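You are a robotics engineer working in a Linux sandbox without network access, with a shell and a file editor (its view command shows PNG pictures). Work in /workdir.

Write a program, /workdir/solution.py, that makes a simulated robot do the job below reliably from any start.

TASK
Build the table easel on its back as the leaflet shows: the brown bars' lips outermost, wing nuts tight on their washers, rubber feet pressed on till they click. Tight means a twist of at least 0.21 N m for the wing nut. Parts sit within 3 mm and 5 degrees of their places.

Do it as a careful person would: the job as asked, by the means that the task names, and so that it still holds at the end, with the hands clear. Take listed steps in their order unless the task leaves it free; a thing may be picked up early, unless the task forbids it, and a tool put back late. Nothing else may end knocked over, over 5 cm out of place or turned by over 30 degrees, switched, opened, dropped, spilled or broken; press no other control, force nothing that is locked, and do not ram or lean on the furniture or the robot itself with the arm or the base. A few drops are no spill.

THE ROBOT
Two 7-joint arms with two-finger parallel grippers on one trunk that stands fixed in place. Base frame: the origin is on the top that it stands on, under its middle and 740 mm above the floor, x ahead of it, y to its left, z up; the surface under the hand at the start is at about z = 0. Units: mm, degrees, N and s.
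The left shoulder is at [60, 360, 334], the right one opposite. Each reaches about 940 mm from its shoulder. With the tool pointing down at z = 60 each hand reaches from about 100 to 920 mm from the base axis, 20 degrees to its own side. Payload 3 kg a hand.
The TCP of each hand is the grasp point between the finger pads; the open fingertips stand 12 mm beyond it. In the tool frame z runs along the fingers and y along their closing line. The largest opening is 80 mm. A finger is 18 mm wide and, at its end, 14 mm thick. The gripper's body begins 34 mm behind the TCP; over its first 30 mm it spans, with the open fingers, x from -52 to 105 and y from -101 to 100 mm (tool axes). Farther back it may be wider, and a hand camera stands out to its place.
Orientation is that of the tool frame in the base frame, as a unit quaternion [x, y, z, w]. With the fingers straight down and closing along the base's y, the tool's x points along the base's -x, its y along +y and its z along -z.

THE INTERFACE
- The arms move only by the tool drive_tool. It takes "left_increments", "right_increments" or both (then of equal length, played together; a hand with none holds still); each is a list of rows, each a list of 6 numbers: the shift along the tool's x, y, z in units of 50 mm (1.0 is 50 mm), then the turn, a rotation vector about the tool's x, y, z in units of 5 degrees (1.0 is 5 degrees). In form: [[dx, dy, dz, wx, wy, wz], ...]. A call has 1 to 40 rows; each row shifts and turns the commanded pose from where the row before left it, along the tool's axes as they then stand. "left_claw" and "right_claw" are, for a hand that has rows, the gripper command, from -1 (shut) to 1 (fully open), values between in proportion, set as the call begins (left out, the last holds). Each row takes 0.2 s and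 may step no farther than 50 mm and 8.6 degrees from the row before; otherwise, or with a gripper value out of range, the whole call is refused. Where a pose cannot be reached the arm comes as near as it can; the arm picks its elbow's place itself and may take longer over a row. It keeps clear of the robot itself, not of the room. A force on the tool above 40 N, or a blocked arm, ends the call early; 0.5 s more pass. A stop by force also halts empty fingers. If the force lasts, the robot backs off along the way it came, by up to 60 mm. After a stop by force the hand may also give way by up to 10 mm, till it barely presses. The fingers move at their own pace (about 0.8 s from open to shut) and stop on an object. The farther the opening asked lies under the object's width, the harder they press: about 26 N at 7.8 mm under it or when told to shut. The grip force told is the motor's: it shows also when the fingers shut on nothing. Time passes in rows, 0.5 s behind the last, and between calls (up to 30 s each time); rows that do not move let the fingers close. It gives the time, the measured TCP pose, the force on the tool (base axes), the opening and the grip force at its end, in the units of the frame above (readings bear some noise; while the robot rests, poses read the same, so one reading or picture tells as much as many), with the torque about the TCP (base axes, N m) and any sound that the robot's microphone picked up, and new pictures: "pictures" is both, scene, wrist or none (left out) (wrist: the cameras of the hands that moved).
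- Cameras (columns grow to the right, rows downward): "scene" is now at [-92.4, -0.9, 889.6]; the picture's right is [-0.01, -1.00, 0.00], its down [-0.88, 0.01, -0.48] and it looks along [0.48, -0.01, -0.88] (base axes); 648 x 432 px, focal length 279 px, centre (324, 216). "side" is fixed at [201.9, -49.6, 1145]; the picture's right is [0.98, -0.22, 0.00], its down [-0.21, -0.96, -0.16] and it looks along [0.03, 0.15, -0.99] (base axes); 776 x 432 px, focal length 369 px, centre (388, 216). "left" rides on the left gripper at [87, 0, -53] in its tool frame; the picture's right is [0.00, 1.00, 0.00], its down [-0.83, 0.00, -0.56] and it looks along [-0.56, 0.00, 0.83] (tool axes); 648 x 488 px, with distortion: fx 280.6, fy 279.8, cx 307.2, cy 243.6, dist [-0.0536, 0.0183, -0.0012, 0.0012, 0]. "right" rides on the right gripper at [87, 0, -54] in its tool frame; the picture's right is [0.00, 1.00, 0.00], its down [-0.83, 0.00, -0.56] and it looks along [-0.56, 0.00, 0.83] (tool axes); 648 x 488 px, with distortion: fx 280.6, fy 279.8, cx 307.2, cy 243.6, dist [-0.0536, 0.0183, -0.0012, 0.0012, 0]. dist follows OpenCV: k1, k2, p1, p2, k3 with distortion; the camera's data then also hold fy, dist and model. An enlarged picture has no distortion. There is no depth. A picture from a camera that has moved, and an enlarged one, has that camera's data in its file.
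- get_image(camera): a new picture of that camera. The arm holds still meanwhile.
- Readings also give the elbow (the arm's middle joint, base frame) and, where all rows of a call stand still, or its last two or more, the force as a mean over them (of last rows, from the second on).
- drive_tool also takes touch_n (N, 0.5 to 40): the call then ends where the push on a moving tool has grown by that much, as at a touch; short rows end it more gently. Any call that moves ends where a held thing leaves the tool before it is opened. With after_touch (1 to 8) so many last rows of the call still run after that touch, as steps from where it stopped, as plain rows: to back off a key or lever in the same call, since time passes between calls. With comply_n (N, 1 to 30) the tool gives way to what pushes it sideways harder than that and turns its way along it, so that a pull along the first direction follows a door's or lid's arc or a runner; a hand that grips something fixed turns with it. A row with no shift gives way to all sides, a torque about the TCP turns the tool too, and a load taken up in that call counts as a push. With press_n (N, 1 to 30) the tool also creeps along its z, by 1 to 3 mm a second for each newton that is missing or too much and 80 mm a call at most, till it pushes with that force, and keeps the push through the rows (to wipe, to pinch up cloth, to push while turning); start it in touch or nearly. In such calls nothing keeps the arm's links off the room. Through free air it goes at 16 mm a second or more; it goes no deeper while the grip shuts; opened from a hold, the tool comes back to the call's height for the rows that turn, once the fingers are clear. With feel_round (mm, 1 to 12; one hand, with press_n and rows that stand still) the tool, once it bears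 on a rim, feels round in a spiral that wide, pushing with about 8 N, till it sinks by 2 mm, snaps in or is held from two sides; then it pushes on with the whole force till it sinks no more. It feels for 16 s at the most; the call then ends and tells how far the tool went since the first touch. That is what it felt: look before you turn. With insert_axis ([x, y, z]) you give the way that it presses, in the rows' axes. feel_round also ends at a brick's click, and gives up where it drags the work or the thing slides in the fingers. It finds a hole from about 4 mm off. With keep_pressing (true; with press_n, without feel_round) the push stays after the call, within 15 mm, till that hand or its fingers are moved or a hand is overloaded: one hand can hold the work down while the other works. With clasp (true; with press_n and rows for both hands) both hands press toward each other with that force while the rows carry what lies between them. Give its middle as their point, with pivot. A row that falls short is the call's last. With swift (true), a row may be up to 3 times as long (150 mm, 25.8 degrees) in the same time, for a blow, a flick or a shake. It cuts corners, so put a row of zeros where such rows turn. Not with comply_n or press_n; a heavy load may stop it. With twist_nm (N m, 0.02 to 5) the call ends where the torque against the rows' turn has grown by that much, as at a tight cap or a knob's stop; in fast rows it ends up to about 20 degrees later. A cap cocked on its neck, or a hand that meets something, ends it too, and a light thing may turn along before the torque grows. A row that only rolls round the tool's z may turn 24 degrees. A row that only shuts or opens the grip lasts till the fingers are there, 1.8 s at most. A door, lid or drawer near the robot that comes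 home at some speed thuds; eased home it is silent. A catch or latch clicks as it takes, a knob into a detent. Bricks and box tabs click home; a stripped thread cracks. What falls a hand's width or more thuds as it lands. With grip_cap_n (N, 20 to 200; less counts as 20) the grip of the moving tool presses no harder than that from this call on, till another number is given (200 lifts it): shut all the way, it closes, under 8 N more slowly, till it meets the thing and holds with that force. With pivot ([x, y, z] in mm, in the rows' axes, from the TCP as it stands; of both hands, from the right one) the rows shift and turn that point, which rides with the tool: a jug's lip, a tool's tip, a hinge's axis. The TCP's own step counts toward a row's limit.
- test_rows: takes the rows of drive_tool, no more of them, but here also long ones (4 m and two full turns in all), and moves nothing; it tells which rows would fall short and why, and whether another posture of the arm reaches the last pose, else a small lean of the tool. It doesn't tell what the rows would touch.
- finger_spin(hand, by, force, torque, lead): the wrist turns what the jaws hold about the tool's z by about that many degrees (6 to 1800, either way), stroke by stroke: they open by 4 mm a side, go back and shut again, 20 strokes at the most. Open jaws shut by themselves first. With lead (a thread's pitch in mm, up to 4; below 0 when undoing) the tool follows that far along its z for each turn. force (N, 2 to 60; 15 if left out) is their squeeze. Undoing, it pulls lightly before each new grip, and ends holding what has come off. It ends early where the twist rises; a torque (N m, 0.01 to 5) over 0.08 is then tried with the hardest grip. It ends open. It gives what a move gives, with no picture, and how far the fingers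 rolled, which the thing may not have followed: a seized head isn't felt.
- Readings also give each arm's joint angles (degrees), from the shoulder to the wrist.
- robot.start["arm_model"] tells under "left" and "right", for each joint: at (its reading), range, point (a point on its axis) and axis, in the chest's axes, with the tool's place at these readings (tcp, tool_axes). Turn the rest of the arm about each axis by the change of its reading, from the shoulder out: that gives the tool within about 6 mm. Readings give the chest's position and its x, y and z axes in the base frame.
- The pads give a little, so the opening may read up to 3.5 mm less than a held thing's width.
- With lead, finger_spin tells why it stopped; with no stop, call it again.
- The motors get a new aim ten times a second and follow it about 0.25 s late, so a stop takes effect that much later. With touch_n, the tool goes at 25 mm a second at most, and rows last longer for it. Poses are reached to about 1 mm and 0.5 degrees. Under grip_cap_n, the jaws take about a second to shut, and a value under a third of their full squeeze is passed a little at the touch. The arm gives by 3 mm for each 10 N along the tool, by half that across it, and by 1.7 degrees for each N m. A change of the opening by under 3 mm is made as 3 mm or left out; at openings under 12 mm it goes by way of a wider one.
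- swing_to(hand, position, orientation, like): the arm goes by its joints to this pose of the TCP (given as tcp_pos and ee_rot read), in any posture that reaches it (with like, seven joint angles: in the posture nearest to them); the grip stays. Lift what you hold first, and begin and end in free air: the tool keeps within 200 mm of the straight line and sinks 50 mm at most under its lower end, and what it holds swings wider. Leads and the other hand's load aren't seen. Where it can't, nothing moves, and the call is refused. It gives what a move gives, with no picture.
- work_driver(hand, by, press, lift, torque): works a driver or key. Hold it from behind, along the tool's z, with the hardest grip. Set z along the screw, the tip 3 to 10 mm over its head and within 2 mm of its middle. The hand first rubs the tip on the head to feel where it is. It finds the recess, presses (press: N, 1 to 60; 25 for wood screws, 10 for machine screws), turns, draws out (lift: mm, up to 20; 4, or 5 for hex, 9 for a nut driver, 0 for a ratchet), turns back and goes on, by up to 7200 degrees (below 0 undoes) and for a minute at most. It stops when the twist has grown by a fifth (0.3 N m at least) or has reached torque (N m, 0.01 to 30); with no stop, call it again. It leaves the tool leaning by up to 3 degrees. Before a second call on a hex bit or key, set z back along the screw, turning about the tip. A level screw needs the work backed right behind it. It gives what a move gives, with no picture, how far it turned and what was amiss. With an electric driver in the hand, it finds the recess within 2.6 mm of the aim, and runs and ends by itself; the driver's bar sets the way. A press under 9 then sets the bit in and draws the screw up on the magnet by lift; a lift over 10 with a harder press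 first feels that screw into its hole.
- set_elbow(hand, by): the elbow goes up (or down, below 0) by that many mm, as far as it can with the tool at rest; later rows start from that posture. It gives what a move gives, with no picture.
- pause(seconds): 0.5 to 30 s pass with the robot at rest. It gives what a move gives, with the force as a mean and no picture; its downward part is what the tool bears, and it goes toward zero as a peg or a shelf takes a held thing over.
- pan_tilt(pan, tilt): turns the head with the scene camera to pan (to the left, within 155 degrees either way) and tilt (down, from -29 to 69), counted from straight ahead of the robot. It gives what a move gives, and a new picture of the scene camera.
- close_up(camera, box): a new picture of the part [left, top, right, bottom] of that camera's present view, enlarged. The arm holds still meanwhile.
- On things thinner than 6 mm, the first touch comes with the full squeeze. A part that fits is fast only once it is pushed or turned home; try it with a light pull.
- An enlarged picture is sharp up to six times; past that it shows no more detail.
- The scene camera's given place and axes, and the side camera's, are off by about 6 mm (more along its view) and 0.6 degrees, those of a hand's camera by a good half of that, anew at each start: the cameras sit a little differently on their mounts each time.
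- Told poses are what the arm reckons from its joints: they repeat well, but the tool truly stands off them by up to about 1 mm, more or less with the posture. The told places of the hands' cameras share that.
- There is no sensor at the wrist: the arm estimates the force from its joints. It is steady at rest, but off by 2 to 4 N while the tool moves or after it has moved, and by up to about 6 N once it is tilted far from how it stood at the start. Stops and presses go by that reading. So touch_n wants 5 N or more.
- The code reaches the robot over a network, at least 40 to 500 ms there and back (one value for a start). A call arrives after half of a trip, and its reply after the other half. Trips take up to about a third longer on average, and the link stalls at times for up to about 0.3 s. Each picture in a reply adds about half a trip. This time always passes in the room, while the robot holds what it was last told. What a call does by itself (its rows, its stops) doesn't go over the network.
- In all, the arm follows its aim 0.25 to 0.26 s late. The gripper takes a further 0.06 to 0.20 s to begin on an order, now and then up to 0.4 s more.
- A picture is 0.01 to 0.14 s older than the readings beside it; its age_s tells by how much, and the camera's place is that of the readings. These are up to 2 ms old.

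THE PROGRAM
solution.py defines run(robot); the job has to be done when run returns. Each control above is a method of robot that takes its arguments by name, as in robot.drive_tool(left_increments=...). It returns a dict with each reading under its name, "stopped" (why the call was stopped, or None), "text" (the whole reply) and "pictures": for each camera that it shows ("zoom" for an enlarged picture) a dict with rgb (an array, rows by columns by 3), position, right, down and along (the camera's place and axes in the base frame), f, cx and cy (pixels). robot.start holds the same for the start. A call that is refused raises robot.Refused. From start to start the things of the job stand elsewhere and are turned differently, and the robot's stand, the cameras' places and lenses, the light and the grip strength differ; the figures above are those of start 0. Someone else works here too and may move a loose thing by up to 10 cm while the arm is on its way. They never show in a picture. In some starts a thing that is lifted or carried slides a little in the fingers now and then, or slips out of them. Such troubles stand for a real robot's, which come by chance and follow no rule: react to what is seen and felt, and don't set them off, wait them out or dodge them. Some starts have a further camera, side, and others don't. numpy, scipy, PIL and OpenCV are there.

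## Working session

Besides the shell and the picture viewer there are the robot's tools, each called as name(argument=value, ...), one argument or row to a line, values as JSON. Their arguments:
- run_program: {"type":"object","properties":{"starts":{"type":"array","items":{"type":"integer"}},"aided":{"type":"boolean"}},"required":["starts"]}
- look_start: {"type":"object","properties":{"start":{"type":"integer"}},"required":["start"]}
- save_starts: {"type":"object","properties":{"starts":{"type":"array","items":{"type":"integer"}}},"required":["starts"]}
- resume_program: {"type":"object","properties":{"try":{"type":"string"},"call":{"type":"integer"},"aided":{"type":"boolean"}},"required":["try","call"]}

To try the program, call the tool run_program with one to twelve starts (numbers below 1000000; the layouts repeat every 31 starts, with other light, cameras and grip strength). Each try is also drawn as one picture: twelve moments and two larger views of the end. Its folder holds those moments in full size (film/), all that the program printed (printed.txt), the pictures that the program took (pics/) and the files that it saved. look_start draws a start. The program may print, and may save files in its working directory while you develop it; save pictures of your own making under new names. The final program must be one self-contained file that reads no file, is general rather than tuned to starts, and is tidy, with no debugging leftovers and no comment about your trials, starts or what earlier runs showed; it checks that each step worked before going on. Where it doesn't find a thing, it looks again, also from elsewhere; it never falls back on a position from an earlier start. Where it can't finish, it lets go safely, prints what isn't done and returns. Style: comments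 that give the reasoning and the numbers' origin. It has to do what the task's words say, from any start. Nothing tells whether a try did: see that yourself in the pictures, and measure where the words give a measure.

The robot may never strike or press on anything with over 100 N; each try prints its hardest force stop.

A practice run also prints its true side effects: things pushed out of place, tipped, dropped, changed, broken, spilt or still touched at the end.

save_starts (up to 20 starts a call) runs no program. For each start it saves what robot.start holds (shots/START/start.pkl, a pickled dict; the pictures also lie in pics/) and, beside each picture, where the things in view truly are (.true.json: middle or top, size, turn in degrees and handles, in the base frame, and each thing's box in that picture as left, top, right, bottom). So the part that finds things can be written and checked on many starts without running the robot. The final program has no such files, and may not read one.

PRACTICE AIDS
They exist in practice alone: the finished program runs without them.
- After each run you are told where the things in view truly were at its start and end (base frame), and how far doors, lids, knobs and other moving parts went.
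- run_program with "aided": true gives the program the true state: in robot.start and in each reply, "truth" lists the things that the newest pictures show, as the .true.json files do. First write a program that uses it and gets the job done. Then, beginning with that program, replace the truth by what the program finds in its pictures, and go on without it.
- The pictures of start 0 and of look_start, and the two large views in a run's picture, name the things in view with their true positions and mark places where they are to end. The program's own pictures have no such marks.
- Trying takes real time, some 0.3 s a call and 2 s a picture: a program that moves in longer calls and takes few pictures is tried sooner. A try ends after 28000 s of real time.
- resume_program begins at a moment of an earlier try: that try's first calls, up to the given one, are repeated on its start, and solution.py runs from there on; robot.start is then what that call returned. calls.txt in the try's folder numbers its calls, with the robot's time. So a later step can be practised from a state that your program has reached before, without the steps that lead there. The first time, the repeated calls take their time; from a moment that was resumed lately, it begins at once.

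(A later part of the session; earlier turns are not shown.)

```bash
cd /workdir && cat src/i_steps.py
```

```text
# ---------------------------------------------------------------- the leaflet's steps

# The easel's pose, the room without the easel, and the room with it.
Site = namedtuple("Site", "F loose space")
Way = namedtuple("Way", "plan holder")      # the working hand's plan, and that of the hand that holds the easel
LEGS = [flat(*(a + b) / 2, FRAME_TOP, heading(b - a)) for a, b in zip(STUDS[:2], STUDS[2:])]
NUT_SEAT = BAR_TOP + WASHER_THICK
NUT_START = STUD_TOP - 4.4                  # a nut sinks this far before the thread begins


def plainest(plans):
    """The first plan in a plain posture, or else the least awkward one."""
    best = None
    for plan in filter(None, plans):
        best = min(best or plan, plan, key=lambda plan: plan.cost)
        if best.cost < 1:
            break
    return best


def holders(site, plan, spots):
    """Plans by which the other hand grips the easel at one of these spots while plan is carried out."""
    for tilt, spot_pose, yaw in itertools.product(TILTS, spots, (0, 180)):
        tool = site.F @ spot_pose @ pinch((0, 0), -1, yaw, tilt)
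        holder = site.space.takes(tool, 34) and site.space.plan(OTHER[plan.hand], [raised(tool, 56), tool], beside=plan.path[-1])
        # The arms' true postures stray from the planned ones, so room between them counts for much.
        apart = arms_apart(plan.hand, plan.path, holder.path[-1]) if holder else 0
        if apart > 54:
            yield holder._replace(cost=holder.cost + max(0, 90 - apart) / 25, mate=plan.path)


def with_holder(site, plan, spots):
    """The Way in which the other hand holds the easel for a plan; or None."""
    holder = plainest(holders(site, plan, spots))
    return holder and Way(plan._replace(mate=holder.path[-1:]), holder)


def assorted(plans):
    """Up to four of the plans, plainest first and no two in like postures."""
    kept = []
    for plan in sorted(plans, key=lambda plan: plan.cost):
        if all(abs(plan.path[0] - other.path[0]).max() > 25 for other in kept):
            kept.append(plan)
    return kept[:4]


class Lay:
    """Lay a stick or a bar over its two pins."""
    stage = "wood"
    SLIDES = [(x, 0, z, 0, pitch, 0) for pitch in (0, 3, -3, 7, -7, 12, -12) for x in (0, 6, -6) for z in (0, 3)]

    def __init__(self, name, kind, place):
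        self.name, self.kind, self.place = name, kind, place
        self.drop = (DOWEL_TOP if kind == "mast" else STUD_TOP) - place[2, 3]
        self.hover = STUD_TOP + 22 - place[2, 3]
        self.adds = {name: list(zip(SHAPES[kind].at(place), SHAPES[kind].inks))}

    def suits(self, load):
        return True

    def way(self, site, hand, load):
        T = site.F @ self.place
        tool = T @ inv(load.T)
        if site.loose.headroom(T, load.shape.cloud)[0] > 3 and site.space.takes(tool, 38):
            plan = site.space.plan(hand, [raised(tool, self.hover), tool])
            return plan and Way(plan, None)
        return None

    def inspect(self, arm):
        """Look at the stick in the fingers and take down how it sits; gives the view."""
        view = arm.look(carry(arm.pose, (30, 0, 0)), 300)
        held, support = arm.measure_load(view, (10, 3, 1, 1, 1.5, 2), (3, 1.5, 0.8, 0.5), self.SLIDES)
        if support < 0.4:
            raise Trouble(f"the {self.name} has slid too far in the fingers")
        arm.load.T = held
        view.hide(arm.load)
        return view

    def lower(self, arm, tool, radius):
        """Lower the stick to tool, circling by radius where it meets its pins. Tells whether it went over both.

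        An end that lands on a pin's tip turns the stick in the fingers with hardly any force, so the camera has to tell.
        """
        def over_seat():
            self.inspect(arm)
            return carry(arm.pose @ arm.load.T, arm.load.shape.holes)[:, 2].max() - PLY - self.place[2, 3]

        arm.go(raised(tool, self.hover - 8))
        arm.centre(raised(tool, self.drop + 2))
        top = arm.aim
        coil = [shift(*carry(turn("z", angle), (radius, 0, -1.5 - angle / 200))) @ top for angle in range(0, 901, 60) if radius]
        arm.go(*coil, raised(top, -7.5), step=2.5, touch_n=6)
        note("begun", arm.pose[2, 3] - tool[2, 3] - self.drop, radius)  #DBG
        if over_seat() > self.drop - 2.7:
            return False
        arm.sink(raised(top, -self.drop - 5.5), 6, 3)
        note("left to go", arm.pose[2, 3] - tool[2, 3])  #DBG
        return arm.pose[2, 3] < tool[2, 3] + 3 and over_seat() < 4.5

    def carry_out(self, job, way):
        arm, frame = job.arms[way.plan.hand], job.frame
        arm.travel(job.bench.space(), way.plan)
        # A hole clears its pin by 0.55 mm and the pin's chamfer adds 1 mm; circling widens that.
        for radius in (0, 1.4, 2.4, 1.8):
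            job.bench.locate(arm, frame, self.inspect(arm))
            tool = frame.T @ self.place @ inv(arm.load.T)
            if not (job.site().space.takes(raised(tool, 2), 34) and arm.passes(raised(tool, self.hover), tool)):
                raise Trouble(f"the {self.name} has slid too far in the fingers")
            if self.lower(arm, tool, radius):
                break
            arm.aim = arm.pose
            arm.go(at_least(arm.aim, tool[2, 3] + self.hover), step=8)
        else:
            raise Trouble(f"the {self.name} would not go over its pins")
        load, arm.aim = arm.load, arm.pose
        arm.let_go()
        arm.go(raised(arm.aim, self.hover), step=15)
        with suppress(Stuck):       # from higher up all of the stick is in view
            arm.rise(85 - self.hover)
        if self.sight(arm, frame.T) is None:
            job.bench.parts.append(load.at(frame.T @ self.place))
            raise Trouble(f"the {self.name} did not stay in its place", frame.middle)

    def sight(self, arm, F):
        """The stick's pose, if it is seen in its place on the easel at F."""
        shape, place = SHAPES[self.kind], F @ self.place
        view = arm.look(carry(place, shape.middle), shape.radius + 15)
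        T, support = fit(view, shape, place, np.array([1.5, 1.5, 1, 0.5, 1, 1]), (3, 1.5, 0.8), place[:3, :3])
        off = norm(carry(T, shape.corners) - carry(place, shape.corners)).max()
        note("laid", self.name, untwist(inv(place) @ T), "%.1f %.2f" % (off, support))  #DBG
        tag(view, "laid", kind=self.kind, T0=place, T1=T, score=support)  #DBG
        return T if support > 0.4 and off < 5 else None


def sight_stud(arm, F, stud):
    """Where a bare stud's axis meets the table, from a close look; None if it is not seen on the easel at F."""
    T = shift(*carry(F, (*stud, 0)))
    view = arm.look(T[:3, 3] + (0, 0, 45), 14)
    S, support = fit(view, SHAPES["stud"], T, np.array([10, 10, 0, 0, 0, 0.0]), (3, 2, 1, 0.6))
    note("stud", (S - T)[:2, 3], "%.2f" % support)  #DBG
    tag(view, "stud", kind="stud", T0=T, T1=S, score=support)  #DBG
    return S[:3, 3] if support > 0.6 else None


def on_easel(job, arm, sight, *arguments):
    """What sight finds on the easel; a touch may have shifted that, so it is located afresh before a second look."""
    found = sight(arm, job.frame.T, *arguments)
    if found is None:
        job.bench.locate(arm, job.frame)
        found = sight(arm, job.frame.T, *arguments)
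    return found


class Fitting:
    """What the steps with a small part have in common."""
    SLIDES = [(x, 0, z, 0, pitch, 0) for pitch in (0, 15, -15) for x in (0, 2.7, -2.7, 5.4, -5.4) for z in (0, 2.7)]
    GIVE = {"washer": (3, 1, 0.7, 2, 5, 0), "nut": (3, 1, 0.7, 2, 5, 10), "foot": (0.7, 1, 3, 2, 5, 0)}

    def inspect(self, arm):
        """Look at the part in the fingers and take down how it sits.

        Gives how far it has slid, where 1 is the least that can be told (2 mm or 6 degrees); infinity if it is not made out.
        """
        view = arm.look(carry(arm.pose @ arm.load.T, arm.load.shape.middle), arm.load.shape.radius + 8)
        held, support = arm.measure_load(view, self.GIVE[self.kind], (2, 1, 0.6), self.SLIDES)
        change = untwist(inv(arm.load.T) @ held)
        slid = max(norm(change[:3]) / 2, norm(change[3:5]) / 6) if support > 0.45 else np.inf
        if 1 < slid < np.inf:
            arm.load.T = held
        elif slid <= 1 and self.kind == "washer":       # its clean rim tells about twice as well as the pick did
            arm.load.T = arm.load.T @ shift(*0.7 * change[:2])
        return slid

    def arrive(self, job, arm, way):
        """Carry the part to where the way begins. Gives that way, or a new one if the part has slid."""
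        arm.travel(job.bench.space(), way.plan)
        slid = self.inspect(arm)
        if slid > 1:
            # A part that has slid far is better set down and taken afresh, unless that has not helped.
            way = (slid < 2 or job.tries > 2) and self.way(job.site(), arm.hand, arm.load)
            if not way:
                raise Trouble(f"the {self.name} has slid too far in the fingers")
            arm.travel(job.bench.space(), way.plan)
        return way


class Thread(Fitting):
    """Put a washer or a nut on its stud."""

    def __init__(self, kind, index):
        self.name, self.kind, self.stud = f"{kind} {index + 1}", kind, STUDS[index]
        self.stage = "washers" if kind == "washer" else self.name
        self.rest = BAR_TOP if kind == "washer" else NUT_START
        radius, height = (9, WASHER_THICK) if kind == "washer" else (16.5, 18)
        self.place = shift(*self.stud, self.rest)
        self.adds = {self.name: [(lathe([(radius, self.rest), (radius, self.rest + height)], shift(*self.stud), 12), None)]}
        self.yaw = 0.0          # how the part was put on, against the frame

    def suits(self, load):
        """Whether the part can stand upright with the hand tilted by no more than 60 degrees."""
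        return load.T[2, 2] < -0.5

    def deepest(self, space, tool):
        """How far the tool can go down from where the part is level with the stud's tip, and still open its fingers."""
        return min(STUD_TOP - self.rest, *(space.headroom(tool, hand_points(opening))[0] - 1 for opening in (18, 28)))

    def way(self, site, hand, load):
        def plan(yaw):
            tool = site.F @ flat(*self.stud, STUD_TOP, yaw) @ inv(load.T)
            deep = self.deepest(site.space, tool)
            return deep > 4 and site.space.plan(hand, [raised(tool, 44), raised(tool, -deep)])

        # Fingers that close across the bar are farthest from its lip.
        best = self.suits(load) and plainest(plan(yaw) for yaw in (90, 270, 60, 120, 240, 300, 30, 150, 210, 330, 0, 180))
        return best and Way(best, None)

    def put_on(self, job, arm, top):
        """Lower the part over the stud whose tip is at top; tells whether it went on."""
        tool = flat(*top, heading((arm.aim @ arm.load.T)[:, 0])) @ inv(arm.load.T)
        deep = max(self.deepest(job.site().space, tool), 4)

        def depth():
            return top[2] - (arm.pose @ arm.load.T)[2, 3]

        arm.go(raised(tool, 12))
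        arm.centre(raised(tool, 2.5))
        arm.sink(raised(arm.aim, -deep - 5), 7, 1.5)
        note("depth", depth(), deep)  #DBG
        if 1.3 < depth() < 0.6 * deep:      # past the chamfer, and only rubbing
            arm.sink(raised(arm.aim, depth() - deep - 3), 7, 1.5)
            note("depth", depth(), deep)  #DBG
        if depth() < 0.6 * deep:
            arm.aim = arm.pose
            arm.feel_in((0, 0, -1))
            note("felt", (tool - arm.pose)[:3, 3])  #DBG
        arm.aim = arm.pose
        # The tool also gets down if a nut is pushed up between the pads, or a washer tips and passes beside the stud.
        tipped = 1 < self.inspect(arm) < np.inf and self.kind == "washer"
        return depth() > deep / 2 and not tipped

    def carry_out(self, job, way):
        arm = job.arms[way.plan.hand]
        for _ in range(3):
            self.arrive(job, arm, way)
            foot = on_easel(job, arm, sight_stud, self.stud)
            if foot is None and self.sight(arm, job.frame.T) is not None:
                return job.put_aside(arm)       # one from an earlier try is on the stud after all
            if self.put_on(job, arm, (carry(job.frame.T, (*self.stud, 0)) if foot is None else foot) + (0, 0, STUD_TOP)):
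                break
            arm.go(raised(arm.aim, 44), step=8)
            way = self.way(job.site(), arm.hand, arm.load)
            if not way:
                raise Trouble(f"the {self.name} has slid too far in the fingers")
        else:
            raise Trouble(f"the {self.name} would not go over its stud")
        released = arm.pose @ arm.load.T
        self.yaw = heading(released[:, 0]) - heading(job.frame.T[:, 0])
        arm.let_go(9)
        arm.go(raised(arm.aim, 46), step=12)
        # Feeling for the stud drags the easel along, so the part is first sought where it was let go.
        dragged = shift(*released[:2, 3] - carry(job.frame.T, (*self.stud, 0))[:2]) @ job.frame.T
        if self.sight(arm, dragged) is None and on_easel(job, arm, self.sight) is None:
            raise Trouble(f"the {self.name} is not on its stud", released[:3, 3])

    def sight(self, arm, F, level=None):
        """The part's pose, if it is seen on its stud, at about that level, on the easel at F."""
        place = F @ flat(*self.stud, level or self.rest, self.yaw)
        view = arm.look(place[:3, 3] + (0, 0, 5), 24)
        if self.kind == "washer":
            view.hiders += SHAPES["stud"].at(shift(*place[:2, 3]))
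        T, best = None, 0.58        # a part that is there has from 0.66 of its edges in place, a bare stud up to 0.52
        for yaw in range(0, 180, 20 if self.kind == "nut" else 180):
            give = np.array([3, 3, 1.5, 0, 0, 20.0 * (self.kind == "nut")])
            found, support = fit(view, SHAPES[self.kind], place @ turn("z", yaw), give, (3, 2, 1, 0.6))
            if support > best:
                T, best = found, support
            if best > 0.8:
                break
        note("on stud", self.name, untwist(inv(place) @ T) if T is not None else None, "%.2f" % best)  #DBG
        tag(view, "on stud", kind=self.kind, T0=place, T1=T, score=best)  #DBG
        return T


class Tighten:
    """Run a nut down by half turns and tighten it, while the other hand holds the far end of the easel."""
    kind = None
    GRIP = 14           # the TCP over the nut's underside: the pads have the boss, and the wings between them

    def __init__(self, nut):
        self.name, self.stage, self.nut, self.stud = f"tightening {nut.name}", nut.stage, nut, nut.stud
        self.spots = [shift(150, 0, FRAME_TOP)] if self.stud[0] < 0 else [leg @ shift(-126) for leg in LEGS]
        self.adds = {nut.name: [(lathe([(16.5, NUT_SEAT), (16.5, NUT_SEAT + 18)], shift(*self.stud), 12), None)]}
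        self.bottom = NUT_START

    def strokes(self, site, hand, beside=None):
        """Plans for a half turn clockwise and the way back above the wings, from the middle of the wrist's range outward."""
        point = carry(site.F, (*self.stud, NUT_SEAT + self.GRIP))
        middle = heading(point - SHOULDER[hand]) + 180 + ZERO[hand][6]
        for yaw in middle + 90 + np.array([0, 30, -30, 55, -55]):
            poses = [down(point, yaw - turned) for turned in (0, 90, 180)]
            back = [raised(T, 36) for T in poses[::-1]]
            if site.loose.headroom(between(*poses[:2], 9, 15) + between(*poses[1:], 9, 15), hand_points(20)).min() > 0:
                plan = site.space.plan(hand, [back[-1], *poses, *back], 2, beside)
                if plan:
                    yield plan

    def way(self, site, hand, _):
        ways = (with_holder(site, plan, self.spots) for plan in itertools.islice(self.strokes(site, hand), 3))
        return next(filter(None, ways), None)

    def find_nut(self, job, arm):
        """The nut's pose on its stud: as it is seen, or else as the strokes so far have left it."""
        T = on_easel(job, arm, self.nut.sight, self.bottom)
        if T is None and self.bottom > NUT_SEAT + 3 and sight_stud(arm, job.frame.T, self.stud) is not None:
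            self.bottom = NUT_START
            job.advance(-1)
            raise Trouble(f"the {self.nut.name} is off its stud", job.frame.middle)
        return job.frame.T @ flat(*self.stud, self.bottom, self.nut.yaw) if T is None else T

    def regrip(self, arm, start, back):
        """Let go of the nut, roll back by this angle above its wings, and come down at start."""
        above = at_least(arm.aim, start[2, 3] + 26)
        arm.go(*[above @ turn("z", back * share) for share in (0, 0.5, 1)], raised(start, 22), step=14, angle=23, opening=19, wait=3)
        arm.sink(start, 7, 5)
        if arm.pose[2, 3] > start[2, 3] + 3:
            raise Trouble("the fingers came down on a nut's wing")

    def run_down(self, job, arm, first):
        """Turn the nut by strokes that begin at the heading first. Tells whether it came tight."""
        def rolled():
            return wrap(first - heading(arm.aim[:, 0]) - 90) + 90

        nut, stops = self.find_nut(job, arm), 0
        wings = first - heading(nut[:, 0])
        # From its start the nut has 6 mm to go at a pitch of 1 mm, which makes twelve strokes.
        for _ in range(24):
            if not stops or wings > 168:
                # The wings are alike, so either will do. Once the nut resists, they stay 25 degrees behind the pads.
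                wings = max(wings - 205, -20) if stops else (wings + 20) % 180 - 20
                self.regrip(arm, down((*nut[:2, 3], self.bottom + self.GRIP), first - wings), wings - rolled())
                pressed = raised(arm.aim, -1.5)     # that presses with 4 N, and follows the thread
            else:
                pressed = arm.aim
            angle = max(180 - wings, 35)
            stopped = arm.go(*[pressed @ turn("z", angle * share) for share in (0, 0.5, 1)],
                             angle=23, opening=0, wait=2, twist_nm=0.5)
            note("stroke", round(wings), round(rolled()), stopped, "opening %.1f torque %.2f z %.1f" % (arm.opening, arm.read("wrist_torque")[2], arm.pose[2, 3]))  #DBG
            self.bottom = max(self.bottom - (rolled() - wings) / 360, NUT_SEAT)
            self.nut.yaw, wings = heading(arm.aim[:, 0]) - heading(job.frame.T[:, 0]), rolled()
            # The told torque strays by 0.2 N m, so 0.5 N m, three times running, is safely over the 0.21 N m asked for.
            stops = stops + 1 if stopped else 0
            if stops == 3:
                return True
        return False

    def carry_out(self, job, way):
        holder = job.hold(job.frame, way.holder)
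        arm = holder.other
        plans = assorted(plan._replace(cost=plan.cost + max(0, 90 - arms_apart(arm.hand, plan.path, holder.q)) / 25)
                         for plan in self.strokes(job.site(), arm.hand, holder.q))
        if not plans:
            raise Stuck("there was no room to turn a nut")
        plan = arm.travel(job.bench.space(), *plans)
        arm.grip(19)
        tight = self.run_down(job, arm, heading(plan.poses[0][:, 0]))
        arm.go(raised(arm.aim, 36), step=15, opening=19, wait=3)
        seated = self.find_nut(job, arm)[2, 3] < NUT_SEAT + 3
        holder.let_go()
        holder.go(raised(holder.aim, 56), step=20)
        if not (tight and seated):
            raise Trouble(f"the {self.nut.name} did not come tight on its washer")


class Press(Fitting):
    """Press a foot on its peg, while the other hand holds that leg."""
    kind = "foot"
    RUN = PEG_ROOT - PEG_TIP + 10       # the push starts 10 mm before the peg

    def __init__(self, index):
        self.name = self.stage = f"foot {index + 1}"
        self.leg = LEGS[index]
        self.place = self.leg @ shift(PEG_ROOT, 0, PLY / 2) @ turn("y", -90)
        self.adds = {self.name: [(SHAPES["foot"].at(self.place)[0], None)]}
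        self.spots = [self.leg @ shift(x) for x in (40, 15, 55)]

    def seated(self, F, load):
        return min((F @ self.place @ turn("z", flip) @ inv(load.T) for flip in (0, 180)), key=lambda tool: tool[2, 2])

    def suits(self, load):
        """Whether the foot can lie level with the hand tilted by no more than 60 degrees, or 45 with its camera lowered."""
        tool = self.seated(np.eye(4), load)
        return tool[2, 2] < -0.5 and tool[2, 0] > -0.7

    def way(self, site, hand, load):
        tool, along = self.seated(site.F, load), (site.F @ self.leg)[:3, 0]
        start, end = shift(*-self.RUN * along) @ tool, shift(*10 * along) @ tool
        if self.suits(load) and site.space.takes(tool, 30) and site.space.takes(start, 30):
            plan = site.space.plan(hand, [raised(start, 60), start, end])
            # With its camera lowered the hand sees the peg badly, so the other tilt is the better one.
            plan = plan and plan._replace(cost=plan.cost + 2 * (tool[2, 0] < 0))
            return plan and with_holder(site, plan, self.spots)
        return None

    def carry_out(self, job, way):
        arm, frame = job.arms[way.plan.hand], job.frame
        way = self.arrive(job, arm, way)
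        arm.anchored = True
        holder = job.hold(frame, *assorted([way.holder, *holders(job.site(), way.plan, self.spots)]))
        leg = frame.T @ self.leg
        along = leg[:3, 0]
        start = shift(*-self.RUN * along) @ self.seated(frame.T, arm.load)
        arm.go(raised(start, 25), step=15)
        if arm.sink(start, 7):
            raise Trouble("something was in the fingers' way", start[:3, 3])
        view = arm.look(carry(leg, (PEG_ROOT, 0, 6)), 35)
        T, support = fit(view, SHAPES["leg"], leg, np.array([3, 3, 0, 0, 0, 0.0]), (3, 2, 1, 0.6))
        note("peg", untwist(inv(leg) @ T), "%.2f" % support)  #DBG
        tag(view, "peg", kind="leg", T0=leg, T1=T, score=support)  #DBG
        tool = shift(*(T - leg)[:3, 3] * (support > 0.4)) @ self.seated(frame.T, arm.load)
        arm.centre(shift(*(7 - self.RUN) * along) @ tool, along)
        clicked = self.push(arm, tool, along)
        if clicked:
            arm.let_go()
        arm.go(shift(*-self.RUN * along) @ tool, step=8)
        arm.anchored = False
        holder.let_go()
        for hand in (holder, arm):
            hand.go(raised(hand.aim, 60), step=20)
        if not clicked:
            raise Trouble(f"the {self.name} did not click")

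    def sight(self, arm, F):
        """The foot's pose, if it is seen right home on its peg on the easel at F."""
        place = F @ self.place
        view = arm.look(carry(place, (0, 0, FOOT_LONG / 2)), 30)
        T, support = fit(view, SHAPES["foot"], place, np.array([1, 1, 3, 0, 0, 0.0]), (3, 2, 1, 0.6), place[:3, :3])
        note("on peg", self.name, untwist(inv(place) @ T), "%.2f" % support)  #DBG
        tag(view, "on peg", kind="foot", T0=place, T1=T, score=support)  #DBG
        return T if support > 0.7 and norm((T - place)[:3, 3]) < 2 else None

    @staticmethod
    def push(arm, tool, along):
        """Push the foot over the peg and home; tells whether it clicked."""
        def short():
            return (tool - arm.pose)[:3, 3] @ along

        arm.sink(shift(*14 * along) @ arm.aim, 6, 2)
        note("short", short())  #DBG
        if short() > 8:
            arm.aim = arm.pose
            arm.feel_in(along)
            note("felt", short())  #DBG
            if short() > 8:
                return False
        # The push grows by about 5 N a step; such fits take 24 N at the most.
        before = arm.read("force")
        for _ in range(16):
            if "heard" in arm.link.reading["text"] or (before - arm.read("force")) @ along > 30:
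                break
            arm.go(shift(*2.5 * along) @ arm.aim, step=1.3)
            note("push", round(short(), 1), (before - arm.read("force")) @ along, "heard" in arm.link.reading["text"])  #DBG
        clicked, arm.aim = "heard" in arm.link.reading["text"], arm.pose
        return clicked


NUTS = [Thread("nut", index) for index in range(4)]
STEPS = [Lay("mast", "mast", shift(z=FRAME_TOP)), Lay("first leg", "leg", LEGS[0]), Lay("second leg", "leg", LEGS[1]),
         # A bar's lip is on its +y side, and has to face away from the frame's middle.
         Lay("ledge", "ledge", flat(*DOWELS[0], FRAME_TOP + PLY, 90)), Lay("top bar", "bar", flat(*DOWELS[1], FRAME_TOP + PLY, -90)),
         *[Thread("washer", index) for index in range(4)], *[step for nut in NUTS for step in (nut, Tighten(nut))], Press(0), Press(1)]


@lru_cache(None)
def easel(done):
    """The easel's shape once so many steps are done."""
    pieces = {"frame": list(zip(SHAPES["frame"].solids, SHAPES["frame"].inks))}
    for step in STEPS[:done]:
        pieces.update(step.adds)
    return Shape([solid for piece in pieces.values() for solid in piece])
```

```bash
cd /workdir && cat sp lg; cat src/c_shapes.py; ./sp 036 266 905 940 200
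```

```text
#!/bin/bash
# sp RUN START from to [width]
awk -v a=$3 -v b=$4 '$1>=a && $1<=b' runs/$1_start$2/spy.txt | sed -e "s/_increments//; s/drive_tool //; s/'//g; s/the commanded pose is now the measured one//; s/[a-z]* joints allow a turn about the tools z of: \[[^]]*\]//; s/, /,/g; s/\.0\([],]\)/\1/g" | cut -c1-${5:-230}
#!/bin/bash
# lg RUN START from to [width]
awk -v a=$3 -v b=$4 '$1>=a && $1<=b' runs/$1_start$2/log.txt | grep -v " tent \|calibrate\| stroke .* None " | sed -e 's/  */ /g; s/\[ /[/g; s/ \]/]/g; s/\. / /g; s/\.\]/]/g; s/stopped in row.*measured one/STOP/; s/\(\.[0-9][0-9]\)[0-9]*/\1/g' | cut -c1-${5:-150}

# ---------------------------------------------------------------- the parts
# Sizes are those of the kit, measured in the hand cameras' pictures. Every part has z up and its
# origin on its underside, midway between its holes.

class Shape:
    """A part as convex solids, with points along the edges that a camera can find.

    solids: (corners, ink), with no ink for mere bulk; rings: (pose, radius, ink within), rims that
    face along the pose's z.
    """

    def __init__(self, solids, rings=()):
        self.solids = [np.array(corners, float) for corners, _ in solids]
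        self.inks = [ink for _, ink in solids]
        self.colour = self.inks[0]
        self.corners = np.vstack(self.solids)
        self.middle = (self.corners.min(0) + self.corners.max(0)) / 2
        self.radius = norm(self.corners - self.middle).max()
        self.holes = np.array([T[:3, 3] for T, _, ink in rings if ink == "hole"])
        self.slender = np.ptp(self.corners[:, 0]) > 4 * np.ptp(self.corners[:, 1])
        self.faces, rows = [], []
        for index, corners in enumerate(self.solids):
            hull = ConvexHull(corners)
            self.faces.append(np.unique(hull.equations.round(5), axis=0))
            normal = hull.equations[:, :3]
            for i, j in [(i, j) for i, near in enumerate(hull.neighbors) for j in near if i < j]:
                if self.inks[index] and normal[i] @ normal[j] < 0.9999:
                    a, b = corners[np.intersect1d(hull.simplices[i], hull.simplices[j])]
                    count = int(min(norm(b - a) / 2, 5) + norm(b - a) / 12 + 0.6)
                    lower, upper = sorted((normal[i], normal[j]), key=lambda face: face[2])
                    rows += [(a + (b - a) * (k + 0.5) / count, (b - a) / norm(b - a), upper, lower,
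                              index, self.inks[index]) for k in range(count)]
        for (T, radius, ink), angle in itertools.product(rings, range(0, 360, 15)):
            out, along, up = (T @ turn("z", angle))[:3, :3].T
            rows.append((T[:3, 3] + radius * out, along, up, -out, -1, ink))
        self.point, self.along, self.face_a, self.face_b, self.solid, self.ink = map(np.array, zip(*rows))
        self.brim = (self.face_a[:, 2] > 0.99) & (abs(self.face_b[:, 2]) < 0.01) & (self.ink == "wood")
        self.cloud = np.vstack([self.point, self.corners])

    def at(self, T):
        return [carry(T, solid) for solid in self.solids]

    def resting(self, T=np.eye(4)):
        """The pose in which the part, turned by T, rests on z = 0 with its middle over the origin."""
        return shift(*-carry(T, self.middle)[:2], -carry(T, self.corners)[:, 2].min()) @ T


def block(x0, x1, y0, y1, z0, z1):
    return list(itertools.product((x0, x1), (y0, y1), (z0, z1)))


def lathe(profile, T=np.eye(4), sides=24):
    """Corners of a round solid about T's z axis; profile lists (radius, height)."""
    angles = np.arange(sides) * 2 * np.pi / sides
    return carry(T, [(r * np.cos(a), r * np.sin(a), z) for r, z in profile for a in angles])


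FRAME_TOP, PLY = 14.0, 12.0                 # thickness of the frame, and of the sticks and bars
STUD_TOP, DOWEL_TOP = 50.0, 22.0
BAR_TOP = FRAME_TOP + 2 * PLY
DOWELS = np.array([(-87.5, 0), (87.5, 0)])  # the frame's x runs from the long cross bar to the short one
STUDS = np.array([(-87.5, 75), (-87.5, -75), (87.5, 37), (87.5, -37)])
LEG_SPAN = norm(STUDS[2] - STUDS[0])
PEG_ROOT, PEG_TIP = -LEG_SPAN / 2 - 55, -LEG_SPAN / 2 - 69
WASHER_THICK, NUT_BOSS, NUT_SPAN, FOOT_LONG = 1.6, 8.0, 31, 20.0
BOARD_TOP, PERCH_TOP = 9.0, 17.0
PERCHES = np.array([(x, -48, PERCH_TOP) for x in (-78, -26, 26, 78)])       # where the washers lie on the board
STUD_PROFILE = [(3, 39), (3, STUD_TOP - 1.3), (2, STUD_TOP)]


def drilled(solids, span):
    return Shape(solids, [(shift(side * span / 2, 0, PLY), 3.55, "hole") for side in (1, -1)])


def lipped(half, span, lip_half, lip_top):
    """A brown bar; its pale lip stands along the edge at +y."""
    return drilled([(block(-half, half, -12, 12, 0, PLY), "wood"),
                    (block(-lip_half, lip_half, 4, 12, PLY, lip_top), "pale")], span)


def wing(side):
    outline = [(5, 1.6), (11, 4), (16.1, 10.3), (15.2, 16), (13.6, 17.7), (9.2, 17.7), (4.7, 8)]
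    return [(side * x, y, z) for x, z in outline for y in (-1.5, 1.5)]


SHAPES = {
    "frame": Shape(
        [(block(-99.5, -75.5, -90, 90, 0, FRAME_TOP), "wood"), (block(75.5, 99.5, -52, 52, 0, FRAME_TOP), "wood"),
         (block(-75.5, 75.5, -11, 11, 0, FRAME_TOP), "wood")]
        + [(lathe([(3, FRAME_TOP), (3, DOWEL_TOP)], shift(*d), 12), "hole") for d in DOWELS]
        + [(lathe(STUD_PROFILE, shift(*s), 12), "steel") for s in STUDS]),
    "mast": drilled([(block(-102.5, 162.5, -10, 10, 0, PLY) + block(177.5, 177.5, -5, 5, 0, PLY)[:4], "wood")], 175),
    "leg": drilled([(block(PEG_ROOT, LEG_SPAN / 2 + 18, -9, 9, 0, PLY), "wood"),
                    (lathe([(5, PEG_TIP), (5, PEG_ROOT)], shift(z=PLY / 2) @ turn("y", 90), 16), "wood")], LEG_SPAN),
    "ledge": lipped(92, 150, 45, 32),
    "bar": lipped(54, 74, 12, 24),
    # A washer's flank mirrors what it lies on, so only its top face shows.
    "washer": Shape([(lathe([(9, WASHER_THICK - 0.05), (9, WASHER_THICK)]), "grey"), (lathe([(4, 0), (4, 1)], sides=4), None)],
                    [(shift(z=WASHER_THICK), 3.3, "rim")]),
    "nut": Shape([(lathe([(6.9, 0), (5.6, NUT_BOSS)]), "brass"), (wing(1), "brass"), (wing(-1), "brass")],
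                 [(shift(z=NUT_BOSS), 3.15, "rim"), (turn("x", 180), 3.15, "rim")]),
    "foot": Shape([(lathe([(8, 0), (9, FOOT_LONG - 2), (7.7, FOOT_LONG)]), "black")]),     # its mouth is at z = 0
    "board": Shape([(block(-100, 100, -70, 70, 0, BOARD_TOP), "board")]
                   + [(block(x - 5, x + 5, y - 13, y + 13, BOARD_TOP, z), None) for x, y, z in PERCHES]),
    "stud": Shape([(lathe(STUD_PROFILE, sides=16), "steel")], [(shift(z=STUD_TOP), 2, "rim")]),
}
STICKS = ("mast", "leg", "ledge", "bar")
WOOD = ("frame",) + STICKS
SMALL = ("washer", "nut", "foot")
KIT = {"frame": 1, "board": 1, "mast": 1, "leg": 2, "ledge": 1, "bar": 1, "washer": 4, "nut": 4, "foot": 2}
# The ways in which a loose part can lie, the plain one first.
RESTS = {**dict.fromkeys(("frame", "board", "washer"), [np.eye(4)]),
         **dict.fromkeys(("mast", "leg"), [np.eye(4), turn("x", 90)]),
         "ledge": [turn("x", roll) for roll in (0, -90, 90, 129)], "bar": [turn("x", roll) for roll in (0, -90, 90, 143)],
         "nut": [np.eye(4), turn("x", 114), turn("y", 47), *[turn("x", 99) @ turn("z", roll) for roll in (10.6, -10.6)]],
         "foot": [np.eye(4), turn("y", 87), turn("y", 180)]}
TENT = np.array(block(0, 193, -210, 210, 0, 0)[::2] + [(130, y, 265) for y in (-210, 210)])    # a leaflet, stood up


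def hand_solids(opening):
    """The pads, the fingers' shanks and the hand's body in the tool frame, a little oversize."""
    solids = [block(-20, 20, -102, 102, -100, -33)]
    for side in (1, -1):
        inner = opening / 2 - 0.4
        pad = block(-9.6, 9.6, inner, inner + 15, -7.5, 12.5)
        shank = block(-9.6, 9.6, inner + 6, inner + 15.5, -7, -6) + block(-11.5, 11.5, inner + 10, inner + 27, -36, -22)
        solids += [np.array(pad) * (1, side, 1), np.array(shank) * (1, side, 1)]
    return [np.array(solid, float) for solid in solids]

905 1394.0 {touch_n: 7,right: 7x} | r p[260.4,-77.2,59.2] F[1.6,-0.2,2.7] M[-0.03,0.35,0.06] o12.0 q[50,8,3,164,-5,8,-31]  / stopped in row 7 (right hand): the force on the tool changed by as much as 
906 1395.4 pause {seconds: 0.6} 
907 1395.4 close_up {camera: right,box: [211,284,412,436]} | r pNone FNone MNone oNone q[] 
908 1397.3 {right_claw: -0.48,right: 1x} | r p[260.4,-77.2,59.2] F[1.8,0.6,2.2] M[-0.03,0.34,0.07] o21.1 q[50,8,3,164,-5,8,-31] 
909 1398.8 {right: 4x} | r p[260.1,-77.5,104.6] F[2.3,1.8,-0.3] M[-0.26,0.39,0.19] o21.1 q[49,-3,6,166,1,17,-34] 
910 1400.3 pause {seconds: 0.6} 
911 1400.3 close_up {camera: right,box: [247,223,374,320]} | r pNone FNone MNone oNone q[] 
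912 1400.3 test_rows {right: 7x} | r pNone FNone MNone oNone q[] every row is in reach
913 1407.1 {right: 25x} | r p[329.7,-591,399.6] F[0.4,0.5,0.2] M[-0.15,0.19,0.03] o21.1 q[-10,-26,-26,130,-8,94,10] 
914 1407.1 test_rows {left: 2x} | l pNone FNone MNone oNone q[] every row is in reach
915 1409.4 swing_to {hand: left,position: [466.28,505.06,370.38],orientation: [0.13,0.98,-0.12,-0.11],like: [-12.89,-10.85,-8.66,122.59,4.08,85.64,-37.15]} | l p[466.6,504.6,370.6] F[-0.9,1.6,-0.1] M[
916 1411.2 swing_to {hand: left,position: [558.63,364.43,330.94],orientation: [0.55,0.82,-0.14,-0.05],like: [9.21,0.4,-13.22,116.18,9.46,78.38,-75.01]} | l p[559.1,363.7,331.3] F[1.3,2,-1.1] M[-0.21,0
917 1413.1 swing_to {hand: left,position: [593.72,187.03,283.34],orientation: [0.86,0.49,-0.13,-0],like: [31.32,11.65,-17.78,109.77,14.83,71.12,-112.86]} | l p[593.6,186.7,283] F[2.8,1.6,0.2] M[-0.31,
918 1415.1 swing_to {hand: left,position: [558.83,-2.91,230.66],orientation: [0.99,0.06,-0.1,0.03],like: [53.43,22.9,-22.33,103.36,20.21,63.86,-150.71]} | l p[558.5,-3.5,230.5] F[2.9,1,0.6] M[-0.11,0.
919 1416.5 swing_to {hand: left,position: [475.35,37.24,99.91],orientation: [0.98,0.09,-0.17,0.02],like: [52.08,25.68,-18.25,120.13,27.68,53.42,-154.73]} | l p[475.2,37.4,99.8] F[3.2,-0.2,-0.5] M[-0.0
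920 1417.4 {left: 1x} | l p[475.5,36.9,83.7] F[2,-0.7,1.6] M[-0.09,0.23,0.07] o19.2 q[53,28,-19,120,30,52,-156] 
921 1418.6 {left_claw: -0.15,left: 1x} | l p[475.3,37.1,83.6] F[2.1,-0.7,1.5] M[-0.09,0.23,0.07] o34.3 q[53,28,-19,120,30,52,-156] 
922 1419.9 pause {seconds: 0.6} 
923 1419.9 close_up {camera: left,box: [0,0,648,488]} | l pNone FNone MNone oNone q[] 
924 1421.2 {left: 1x} | l p[473.5,36.6,57.2] F[4.3,-1.8,-0.1] M[0.1,0.5,-0.01] o34.3 q[52,31,-17,119,31,50,-158] 
925 1422.5 {touch_n: 7,left: 8x} | l p[473.5,36.4,55.8] F[2.6,0.2,0.6] M[-0.14,0.34,0.05] o34.3 q[52,31,-17,119,31,50,-158]  / stopped in row 2 (left hand): the force on the tool changed by as much as
926 1423.6 {left_claw: 0.06,left: 1x} | l p[473.6,36.4,55.9] F[2.6,0.2,0.5] M[-0.13,0.34,0.04] o42.2 q[52,31,-17,119,31,50,-158] 
927 1425.1 {left: 4x} | l p[472.9,36.5,89.9] F[2.1,-0.2,-2.2] M[-0.01,0.44,0.15] o42.2 q[52,27,-18,120,28,52,-155] 
928 1425.1 test_rows {left: 10x} | l pNone FNone MNone oNone q[] every row is in reach
929 1432.1 {left: 29x} | l p[533.8,37.2,260.6] F[2.5,-0.2,-3] M[-0.19,0.49,0.03] o42.2 q[59,27,-35,96,26,89,17] 
930 1433.4 {left_claw: 1,left: 1x} | l p[533.6,37,260.5] F[2.7,0.9,-2] M[-0.3,0.47,0.07] o79.9 q[59,26,-35,96,26,89,17] 
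931 1434.7 pause {seconds: 0.6} 
932 1434.7 close_up {camera: left,box: [0,0,648,488]} | l pNone FNone MNone oNone q[] 
933 1434.7 close_up {camera: left,box: [169,2,277,83]} | l pNone FNone MNone oNone q[] 
934 1434.7 close_up {camera: left,box: [207,19,315,101]} | l pNone FNone MNone oNone q[] 
935 1434.7 test_rows {left: 6x} | l pNone FNone MNone oNone q[] every row is in reach
936 1444.5 {left: 22x} | l p[473.9,37.2,83.6] F[3.2,0.3,0] M[-0.08,0.51,0.07] o79.9 q[40,26,-5,120,22,50,-152] 
937 1445.8 {left_claw: -0.15,left: 1x} | l p[473.9,37.1,83.7] F[3.3,0.4,-0.1] M[-0.1,0.51,0.07] o33.6 q[40,26,-5,120,22,50,-152] 
938 1447.1 pause {seconds: 0.6} 
939 1447.1 close_up {camera: left,box: [0,0,648,488]} | l pNone FNone MNone oNone q[] 
940 1448.5 {left: 1x} | l p[473.9,36.8,57.8] F[2.6,0.5,-0.8] M[-0.1,0.45,0.03] o33.6 q[39,30,-4,120,23,47,-152] 
```

```bash
cd /workdir && ./sp 036 266 940 1060 260 | grep -A1 -B1 "touch_n" | head -60; ./lg 036 266 905 1060 | head -60
```

```text
940 1448.5 {left: 1x} | l p[473.9,36.8,57.8] F[2.6,0.5,-0.8] M[-0.1,0.45,0.03] o33.6 q[39,30,-4,120,23,47,-152] 
941 1450.8 {touch_n: 7,left: 8x} | l p[473.7,36.5,27.1] F[4.1,2,1.5] M[-0.28,0.5,0.17] o33.6 q[38,34,-3,119,24,44,-154] 
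942 1452.0 {left_claw: -1,left: 1x} | l p[473.7,36.5,27.3] F[3.7,1.8,1.2] M[-0.25,0.45,0.23] o17.3 q[38,34,-3,119,24,44,-154] 
--
951 1463.6 {right_claw: -0.52,right: 6x} | r p[261.1,-76.9,81.4] F[0.5,0.9,0.9] M[-0.31,0.11,0.29] o18.0 q[22,3,30,165,-7,12,-30] 
952 1465.3 {touch_n: 7,right: 5x} | r p[260.7,-77.3,59.6] F[0.5,0.7,2.1] M[-0.08,-0.04,0.08] o18.0 q[27,9,22,164,-22,9,-19] 
953 1468.5 {twist_nm: 0.5,right_claw: -1,right: 9x} | r p[261,-77,59.2] F[-0.1,0.8,4.2] M[-0.29,0.19,0.07] o12.0 q[57,8,-2,164,3,8,98] 
954 1472.2 {right_claw: -0.52,right: 14x} | r p[261.2,-76.6,81.3] F[1.4,1.4,1.7] M[-0.18,0.25,0.1] o19.0 q[46,3,8,165,-2,13,-79] 
955 1474.0 {touch_n: 7,right: 5x} | r p[261.3,-76.4,59.7] F[1.2,0.2,0.8] M[-0.11,0.03,0.18] o19.0 q[47,8,6,164,-6,8,-76] 
956 1477.1 {twist_nm: 0.5,right_claw: -1,right: 11x} | r p[261.6,-77.4,58.2] F[-0.6,0.9,3.1] M[-0.01,-0.01,0.25] o12.2 q[91,10,-28,163,30,9,78] 
957 1480.9 {right_claw: -0.52,right: 14x} | r p[261.5,-77.4,80.5] F[0.9,0.1,1.2] M[-0.11,0.22,0.03] o19.2 q[79,3,-23,165,5,12,-84] 
958 1482.6 {touch_n: 7,right: 5x} | r p[261.6,-77,58.9] F[0.3,0.5,1.7] M[-0.06,-0.01,0.29] o19.2 q[75,9,-16,164,16,8,-92] 
959 1485.7 {twist_nm: 0.5,right_claw: -1,right: 11x} | r p[261.5,-77,58.6] F[-0.8,-0.2,5.2] M[-0.11,-0.11,0.14] o12.0 q[115,15,-48,160,51,15,63] 
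960 1489.9 {right_claw: -0.52,right: 14x} | r p[261.5,-77.1,80.1] F[0.9,0.7,1.7] M[-0.14,-0.02,0.15] o19.0 q[101,4,-43,165,14,12,-91] 
961 1491.7 {touch_n: 7,right: 5x} | r p[261.1,-77.2,57.9] F[0.8,1.3,1.8] M[-0.22,0.04,0.23] o19.0 q[92,10,-29,163,33,10,-104] 
962 1494.8 {twist_nm: 0.5,right_claw: -1,right: 11x} | r p[261.3,-76.8,57.8] F[-0.4,0.7,5] M[-0.24,0.07,0.16] o12.0 q[128,22,-59,158,65,21,54] 
963 1499.0 {right_claw: -0.52,right: 14x} | r p[260.8,-77.4,79.5] F[1.6,-0.5,0.3] M[0.08,0.15,0.28] o19.2 q[107,5,-48,165,17,13,-92] 
964 1500.7 {touch_n: 7,right: 5x} | r p[261.1,-76.6,57.7] F[0.8,1.1,2.2] M[-0.13,0.07,0.06] o19.2 q[97,11,-33,162,36,11,-106] 
965 1504.3 {twist_nm: 0.5,right_claw: -1,right: 11x} | r p[261.5,-77.1,57.6] F[0.6,0.6,5.8] M[-0.2,-0.1,0.22] o12.0 q[132,25,-61,158,68,24,52] 
966 1508.4 {right_claw: -0.52,right: 14x} | r p[261.5,-76.8,79.3] F[1,2.3,0.8] M[-0.12,0.18,0.14] o19.2 q[108,5,-48,164,18,13,-93] 
967 1510.2 {touch_n: 7,right: 5x} | r p[261.6,-76.7,57.4] F[0.9,-0.3,2.1] M[-0.11,0.17,0.27] o19.2 q[97,11,-33,162,37,10,-107] 
968 1513.3 {twist_nm: 0.5,right_claw: -1,right: 11x} | r p[261.5,-76.6,57.2] F[-0.3,-0.1,10.2] M[-0.1,0.07,0.33] o12.0 q[132,26,-62,158,68,24,51] 
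969 1517.5 {right_claw: -0.52,right: 14x} | r p[261.5,-77.1,78.5] F[1.3,-0.1,1.2] M[-0.11,0.12,0.17] o19.0 q[107,5,-48,164,18,13,-93] 
970 1519.2 {touch_n: 7,right: 5x} | r p[261.2,-76.9,56.7] F[1.2,-0.1,1.9] M[-0.09,0.15,0.28] o19.0 q[99,12,-34,162,38,11,-107] 
971 1522.4 {twist_nm: 0.5,right_claw: -1,right: 11x} | r p[261.5,-76.7,56.5] F[0.4,-0.4,6.4] M[0.16,0.05,0.11] o12.0 q[132,26,-61,158,68,24,52] 
972 1526.5 {right_claw: -0.52,right: 14x} | r p[261.6,-76.9,77.7] F[-0.6,0.6,1.6] M[-0.17,0.01,0.15] o19.2 q[106,6,-47,164,18,12,-93] 
973 1528.5 {touch_n: 7,right: 5x} | r p[261.2,-77.2,55.3] F[0.5,1.3,2.2] M[-0.1,0.05,0.16] o19.2 q[98,12,-33,162,39,10,-108] 
974 1532.1 {twist_nm: 0.5,right_claw: -1,right: 11x} | r p[261.3,-76.9,55.3] F[-1.1,1.9,6.2] M[0.03,0.14,0.19] o12.2 q[131,26,-60,158,69,24,51] 
975 1536.2 {right_claw: -0.52,right: 14x} | r p[260.8,-77.3,77.9] F[0.8,0.2,1.2] M[-0.14,0.27,0.19] o19.2 q[106,5,-46,164,18,12,-93] 
976 1538.0 {touch_n: 7,right: 5x} | r p[260.8,-76.9,55.8] F[1.1,0.1,2] M[-0.2,0.13,0.28] o19.2 q[98,12,-33,162,38,10,-108] 
977 1541.3 {twist_nm: 0.5,right_claw: -1,right: 11x} | r p[261.5,-77.2,54.9] F[-1.2,-1.1,7.1] M[-0.1,0.05,0.32] o12.2 q[130,25,-60,158,69,24,51] 
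978 1545.4 {right_claw: -0.52,right: 14x} | r p[261.1,-77.1,76.8] F[0.5,0.2,1.5] M[-0.13,0.25,0.16] o19.2 q[107,6,-47,164,21,12,-95] 
979 1547.2 {touch_n: 7,right: 5x} | r p[260.9,-77.2,54.5] F[1.3,0.3,1.4] M[-0.05,0.09,0.19] o19.2 q[96,12,-32,162,38,10,-108] 
980 1550.3 {twist_nm: 0.5,right_claw: -1,right: 11x} | r p[261.7,-77.1,55] F[0.2,0.7,6.3] M[-0.33,0.05,-0.05] o11.5 q[130,25,-60,158,68,23,52] 
981 1554.5 {right_claw: -0.52,right: 14x} | r p[261.5,-77.1,76.2] F[-0.5,-0.4,2.9] M[-0.08,0.07,0] o19.4 q[106,6,-45,164,22,12,-96] 
982 1556.2 {touch_n: 7,right: 5x} | r p[260.7,-77.2,54.4] F[1.8,0.2,2.1] M[-0.14,0.16,0.09] o19.4 q[95,12,-31,162,40,10,-109] 
983 1559.8 {twist_nm: 0.5,right_claw: -1,right: 11x} | r p[261.7,-77.2,54.5] F[0,-0.4,5.9] M[0.02,0.2,0.3] o11.5 q[130,25,-60,158,68,23,52] 
984 1564.0 {right_claw: -0.52,right: 14x} | r p[261,-77.3,76.3] F[2.8,1,2.5] M[-0.21,0.39,0.25] o19.4 q[105,6,-45,164,20,12,-94] 
985 1565.7 {touch_n: 7,right: 5x} | r p[261.4,-77,54.3] F[0,0.9,1.9] M[-0.28,0.04,0.27] o19.4 q[94,12,-30,162,37,10,-107] 
986 1568.9 {twist_nm: 0.5,right_claw: -1,right: 11x} | r p[261.6,-77.2,54] F[-0.3,0.2,7.9] M[-0.13,0,0.12] o11.5 q[129,24,-58,158,68,22,51] 
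987 1572.5 {right_claw: -0.52,right: 14x} | r p[261.2,-76.8,75.2] F[0.6,-0.3,1.4] M[-0.02,0.05,0.34] o19.4 q[101,6,-41,164,18,12,-93] 
988 1574.2 {touch_n: 7,right: 5x} | r p[260.7,-77.4,53.2] F[0.3,0.1,1.7] M[-0.08,0.04,0.15] o19.4 q[95,12,-30,162,38,10,-108] 
989 1577.1 {twist_nm: 0.5,right_claw: -1,right: 11x} | r p[261.3,-76.4,53.6] F[-0.6,1.2,4] M[-0.16,-0.03,0.12] o11.8 q[119,19,-50,159,60,17,-2]  / stopped in row 10 (right hand): the torque grew by the amount asked; 
--
1013 1616.2 {right_claw: -0.3,right: 1x} | r p[247.5,-914,43.2] F[-0.1,0.5,0.4] M[-0.05,0.04,-0.08] o28.3 q[-64,34,-6,118,8,28,-164] 
1014 1618.5 {touch_n: 7,right: 8x} | r p[247.5,-914,13.2] F[0.5,0.4,2.5] M[-0.35,-0.09,0.35] o28.3 q[-65,38,-6,117,8,25,-165] 
1015 1619.7 {right_claw: -1,right: 1x} | r p[247.3,-914,13.1] F[1.2,0.2,2.7] M[-0.25,-0.01,0.37] o12.2 q[-65,38,-6,117,8,25,-165] 
--
1029 1640.9 {right: 3x} | r p[263.8,-2,65.1] F[1.5,0.2,1.6] M[-0.17,0.28,0.14] o12.2 q[50,13,8,153,-8,15,-22] 
1030 1643.0 {touch_n: 7,right: 7x} | r p[263.7,-2.4,58.8] F[-0.3,0.5,1.6] M[-0.22,0.19,0] o12.2 q[50,14,8,153,-9,14,-22]  / stopped in row 7 (right hand): the force on the tool changed by as much as was asked; the commanded pose now lies on the rows line,as fa
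1031 1644.3 pause {seconds: 0.6} 
--
1042 1657.3 {right: 1x} | r p[475.6,34.9,58] F[-0.1,-0.3,1.3] M[0.06,-0.04,0.29] o34.3 q[19,48,23,93,0,74,-150] 
1043 1658.5 {touch_n: 7,right: 8x} | r p[476.3,34.9,57.6] F[0.2,-0.8,2.5] M[0.25,-0.12,0.2] o34.3 q[19,48,23,93,0,74,-150]  / stopped in row 2 (right hand): the force on the tool changed by as much as was asked; the commanded pose now lies on the rows line,as 
1044 1659.9 {right_claw: 0.06,right: 1x} | r p[476.1,34.8,57.6] F[-1.1,-0.4,2] M[0.14,-0.2,0.12] o42.2 q[19,48,24,92,0,74,-150] 
905 1394 depth 4.50 4.39
907 1395 in hand nut [0.35 0.01 0.12 -0.06 1.21 -0.23] 0.69
911 1400 on stud nut 3 [0.67 -0.08 0.51 0 0 -0.55] 0.87
911 1400 STEP tightening nut 3
923 1420 locate frame 0.70 [-2.29 0.24 0]
925 1422 TROUBLE something was in the fingers' way
934 1435 STEP tightening nut 3
939 1447 locate frame 0.68 [-0.03 -0.11 0]
942 1452 grip 17.3 15 22 [0.15 -0.05 -0.05]
950 1461 on stud nut 3 [-0.56 1.27 0.55 0 0 0.86] 0.88
989 1577 stroke 0 121 STOP opening 11.8 torque 0.12 z 53.6
990 1579 stroke 121 137 STOP opening 11.3 torque 0.18 z 54.0
991 1580 stroke 137 148 STOP opening 11.5 torque 0.17 z 54.3
994 1584 on stud nut 3 [-0.48 -2.29 0.24 0 0 18.01] 0.84
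996 1587 STEP nut 4
996 1587 fetch nut 4 right [248.39 -913.25 8.85] costs 0.0 0.3 0.2
1011 1614 seen ['nut'] [248 -913 9] 15 nut 0.86 0 [247.18 -914.09 -0] 0
1015 1620 grip 12.2 8.5 15.5 [0.12 0.09 -0.9]
1026 1638 in hand nut [-0.26 0.08 0.16 -0.39 -1.68 0.09] 0.70
1027 1638 stud [1.94 1.19] 0.83
1030 1643 depth 4.29 4.39
1032 1644 in hand nut [-0.37 -0.01 0.05 -0.08 -0.97 -0.17] 0.67
1036 1649 on stud nut 4 [-0.41 -0.07 0.62 0 0 -0.43] 0.91
1036 1649 STEP tightening nut 4
1041 1656 locate frame 0.54 [0.88 0.17 -0]
1043 1658 TROUBLE something was in the fingers' way
1056 1681 STEP tightening nut 4
```

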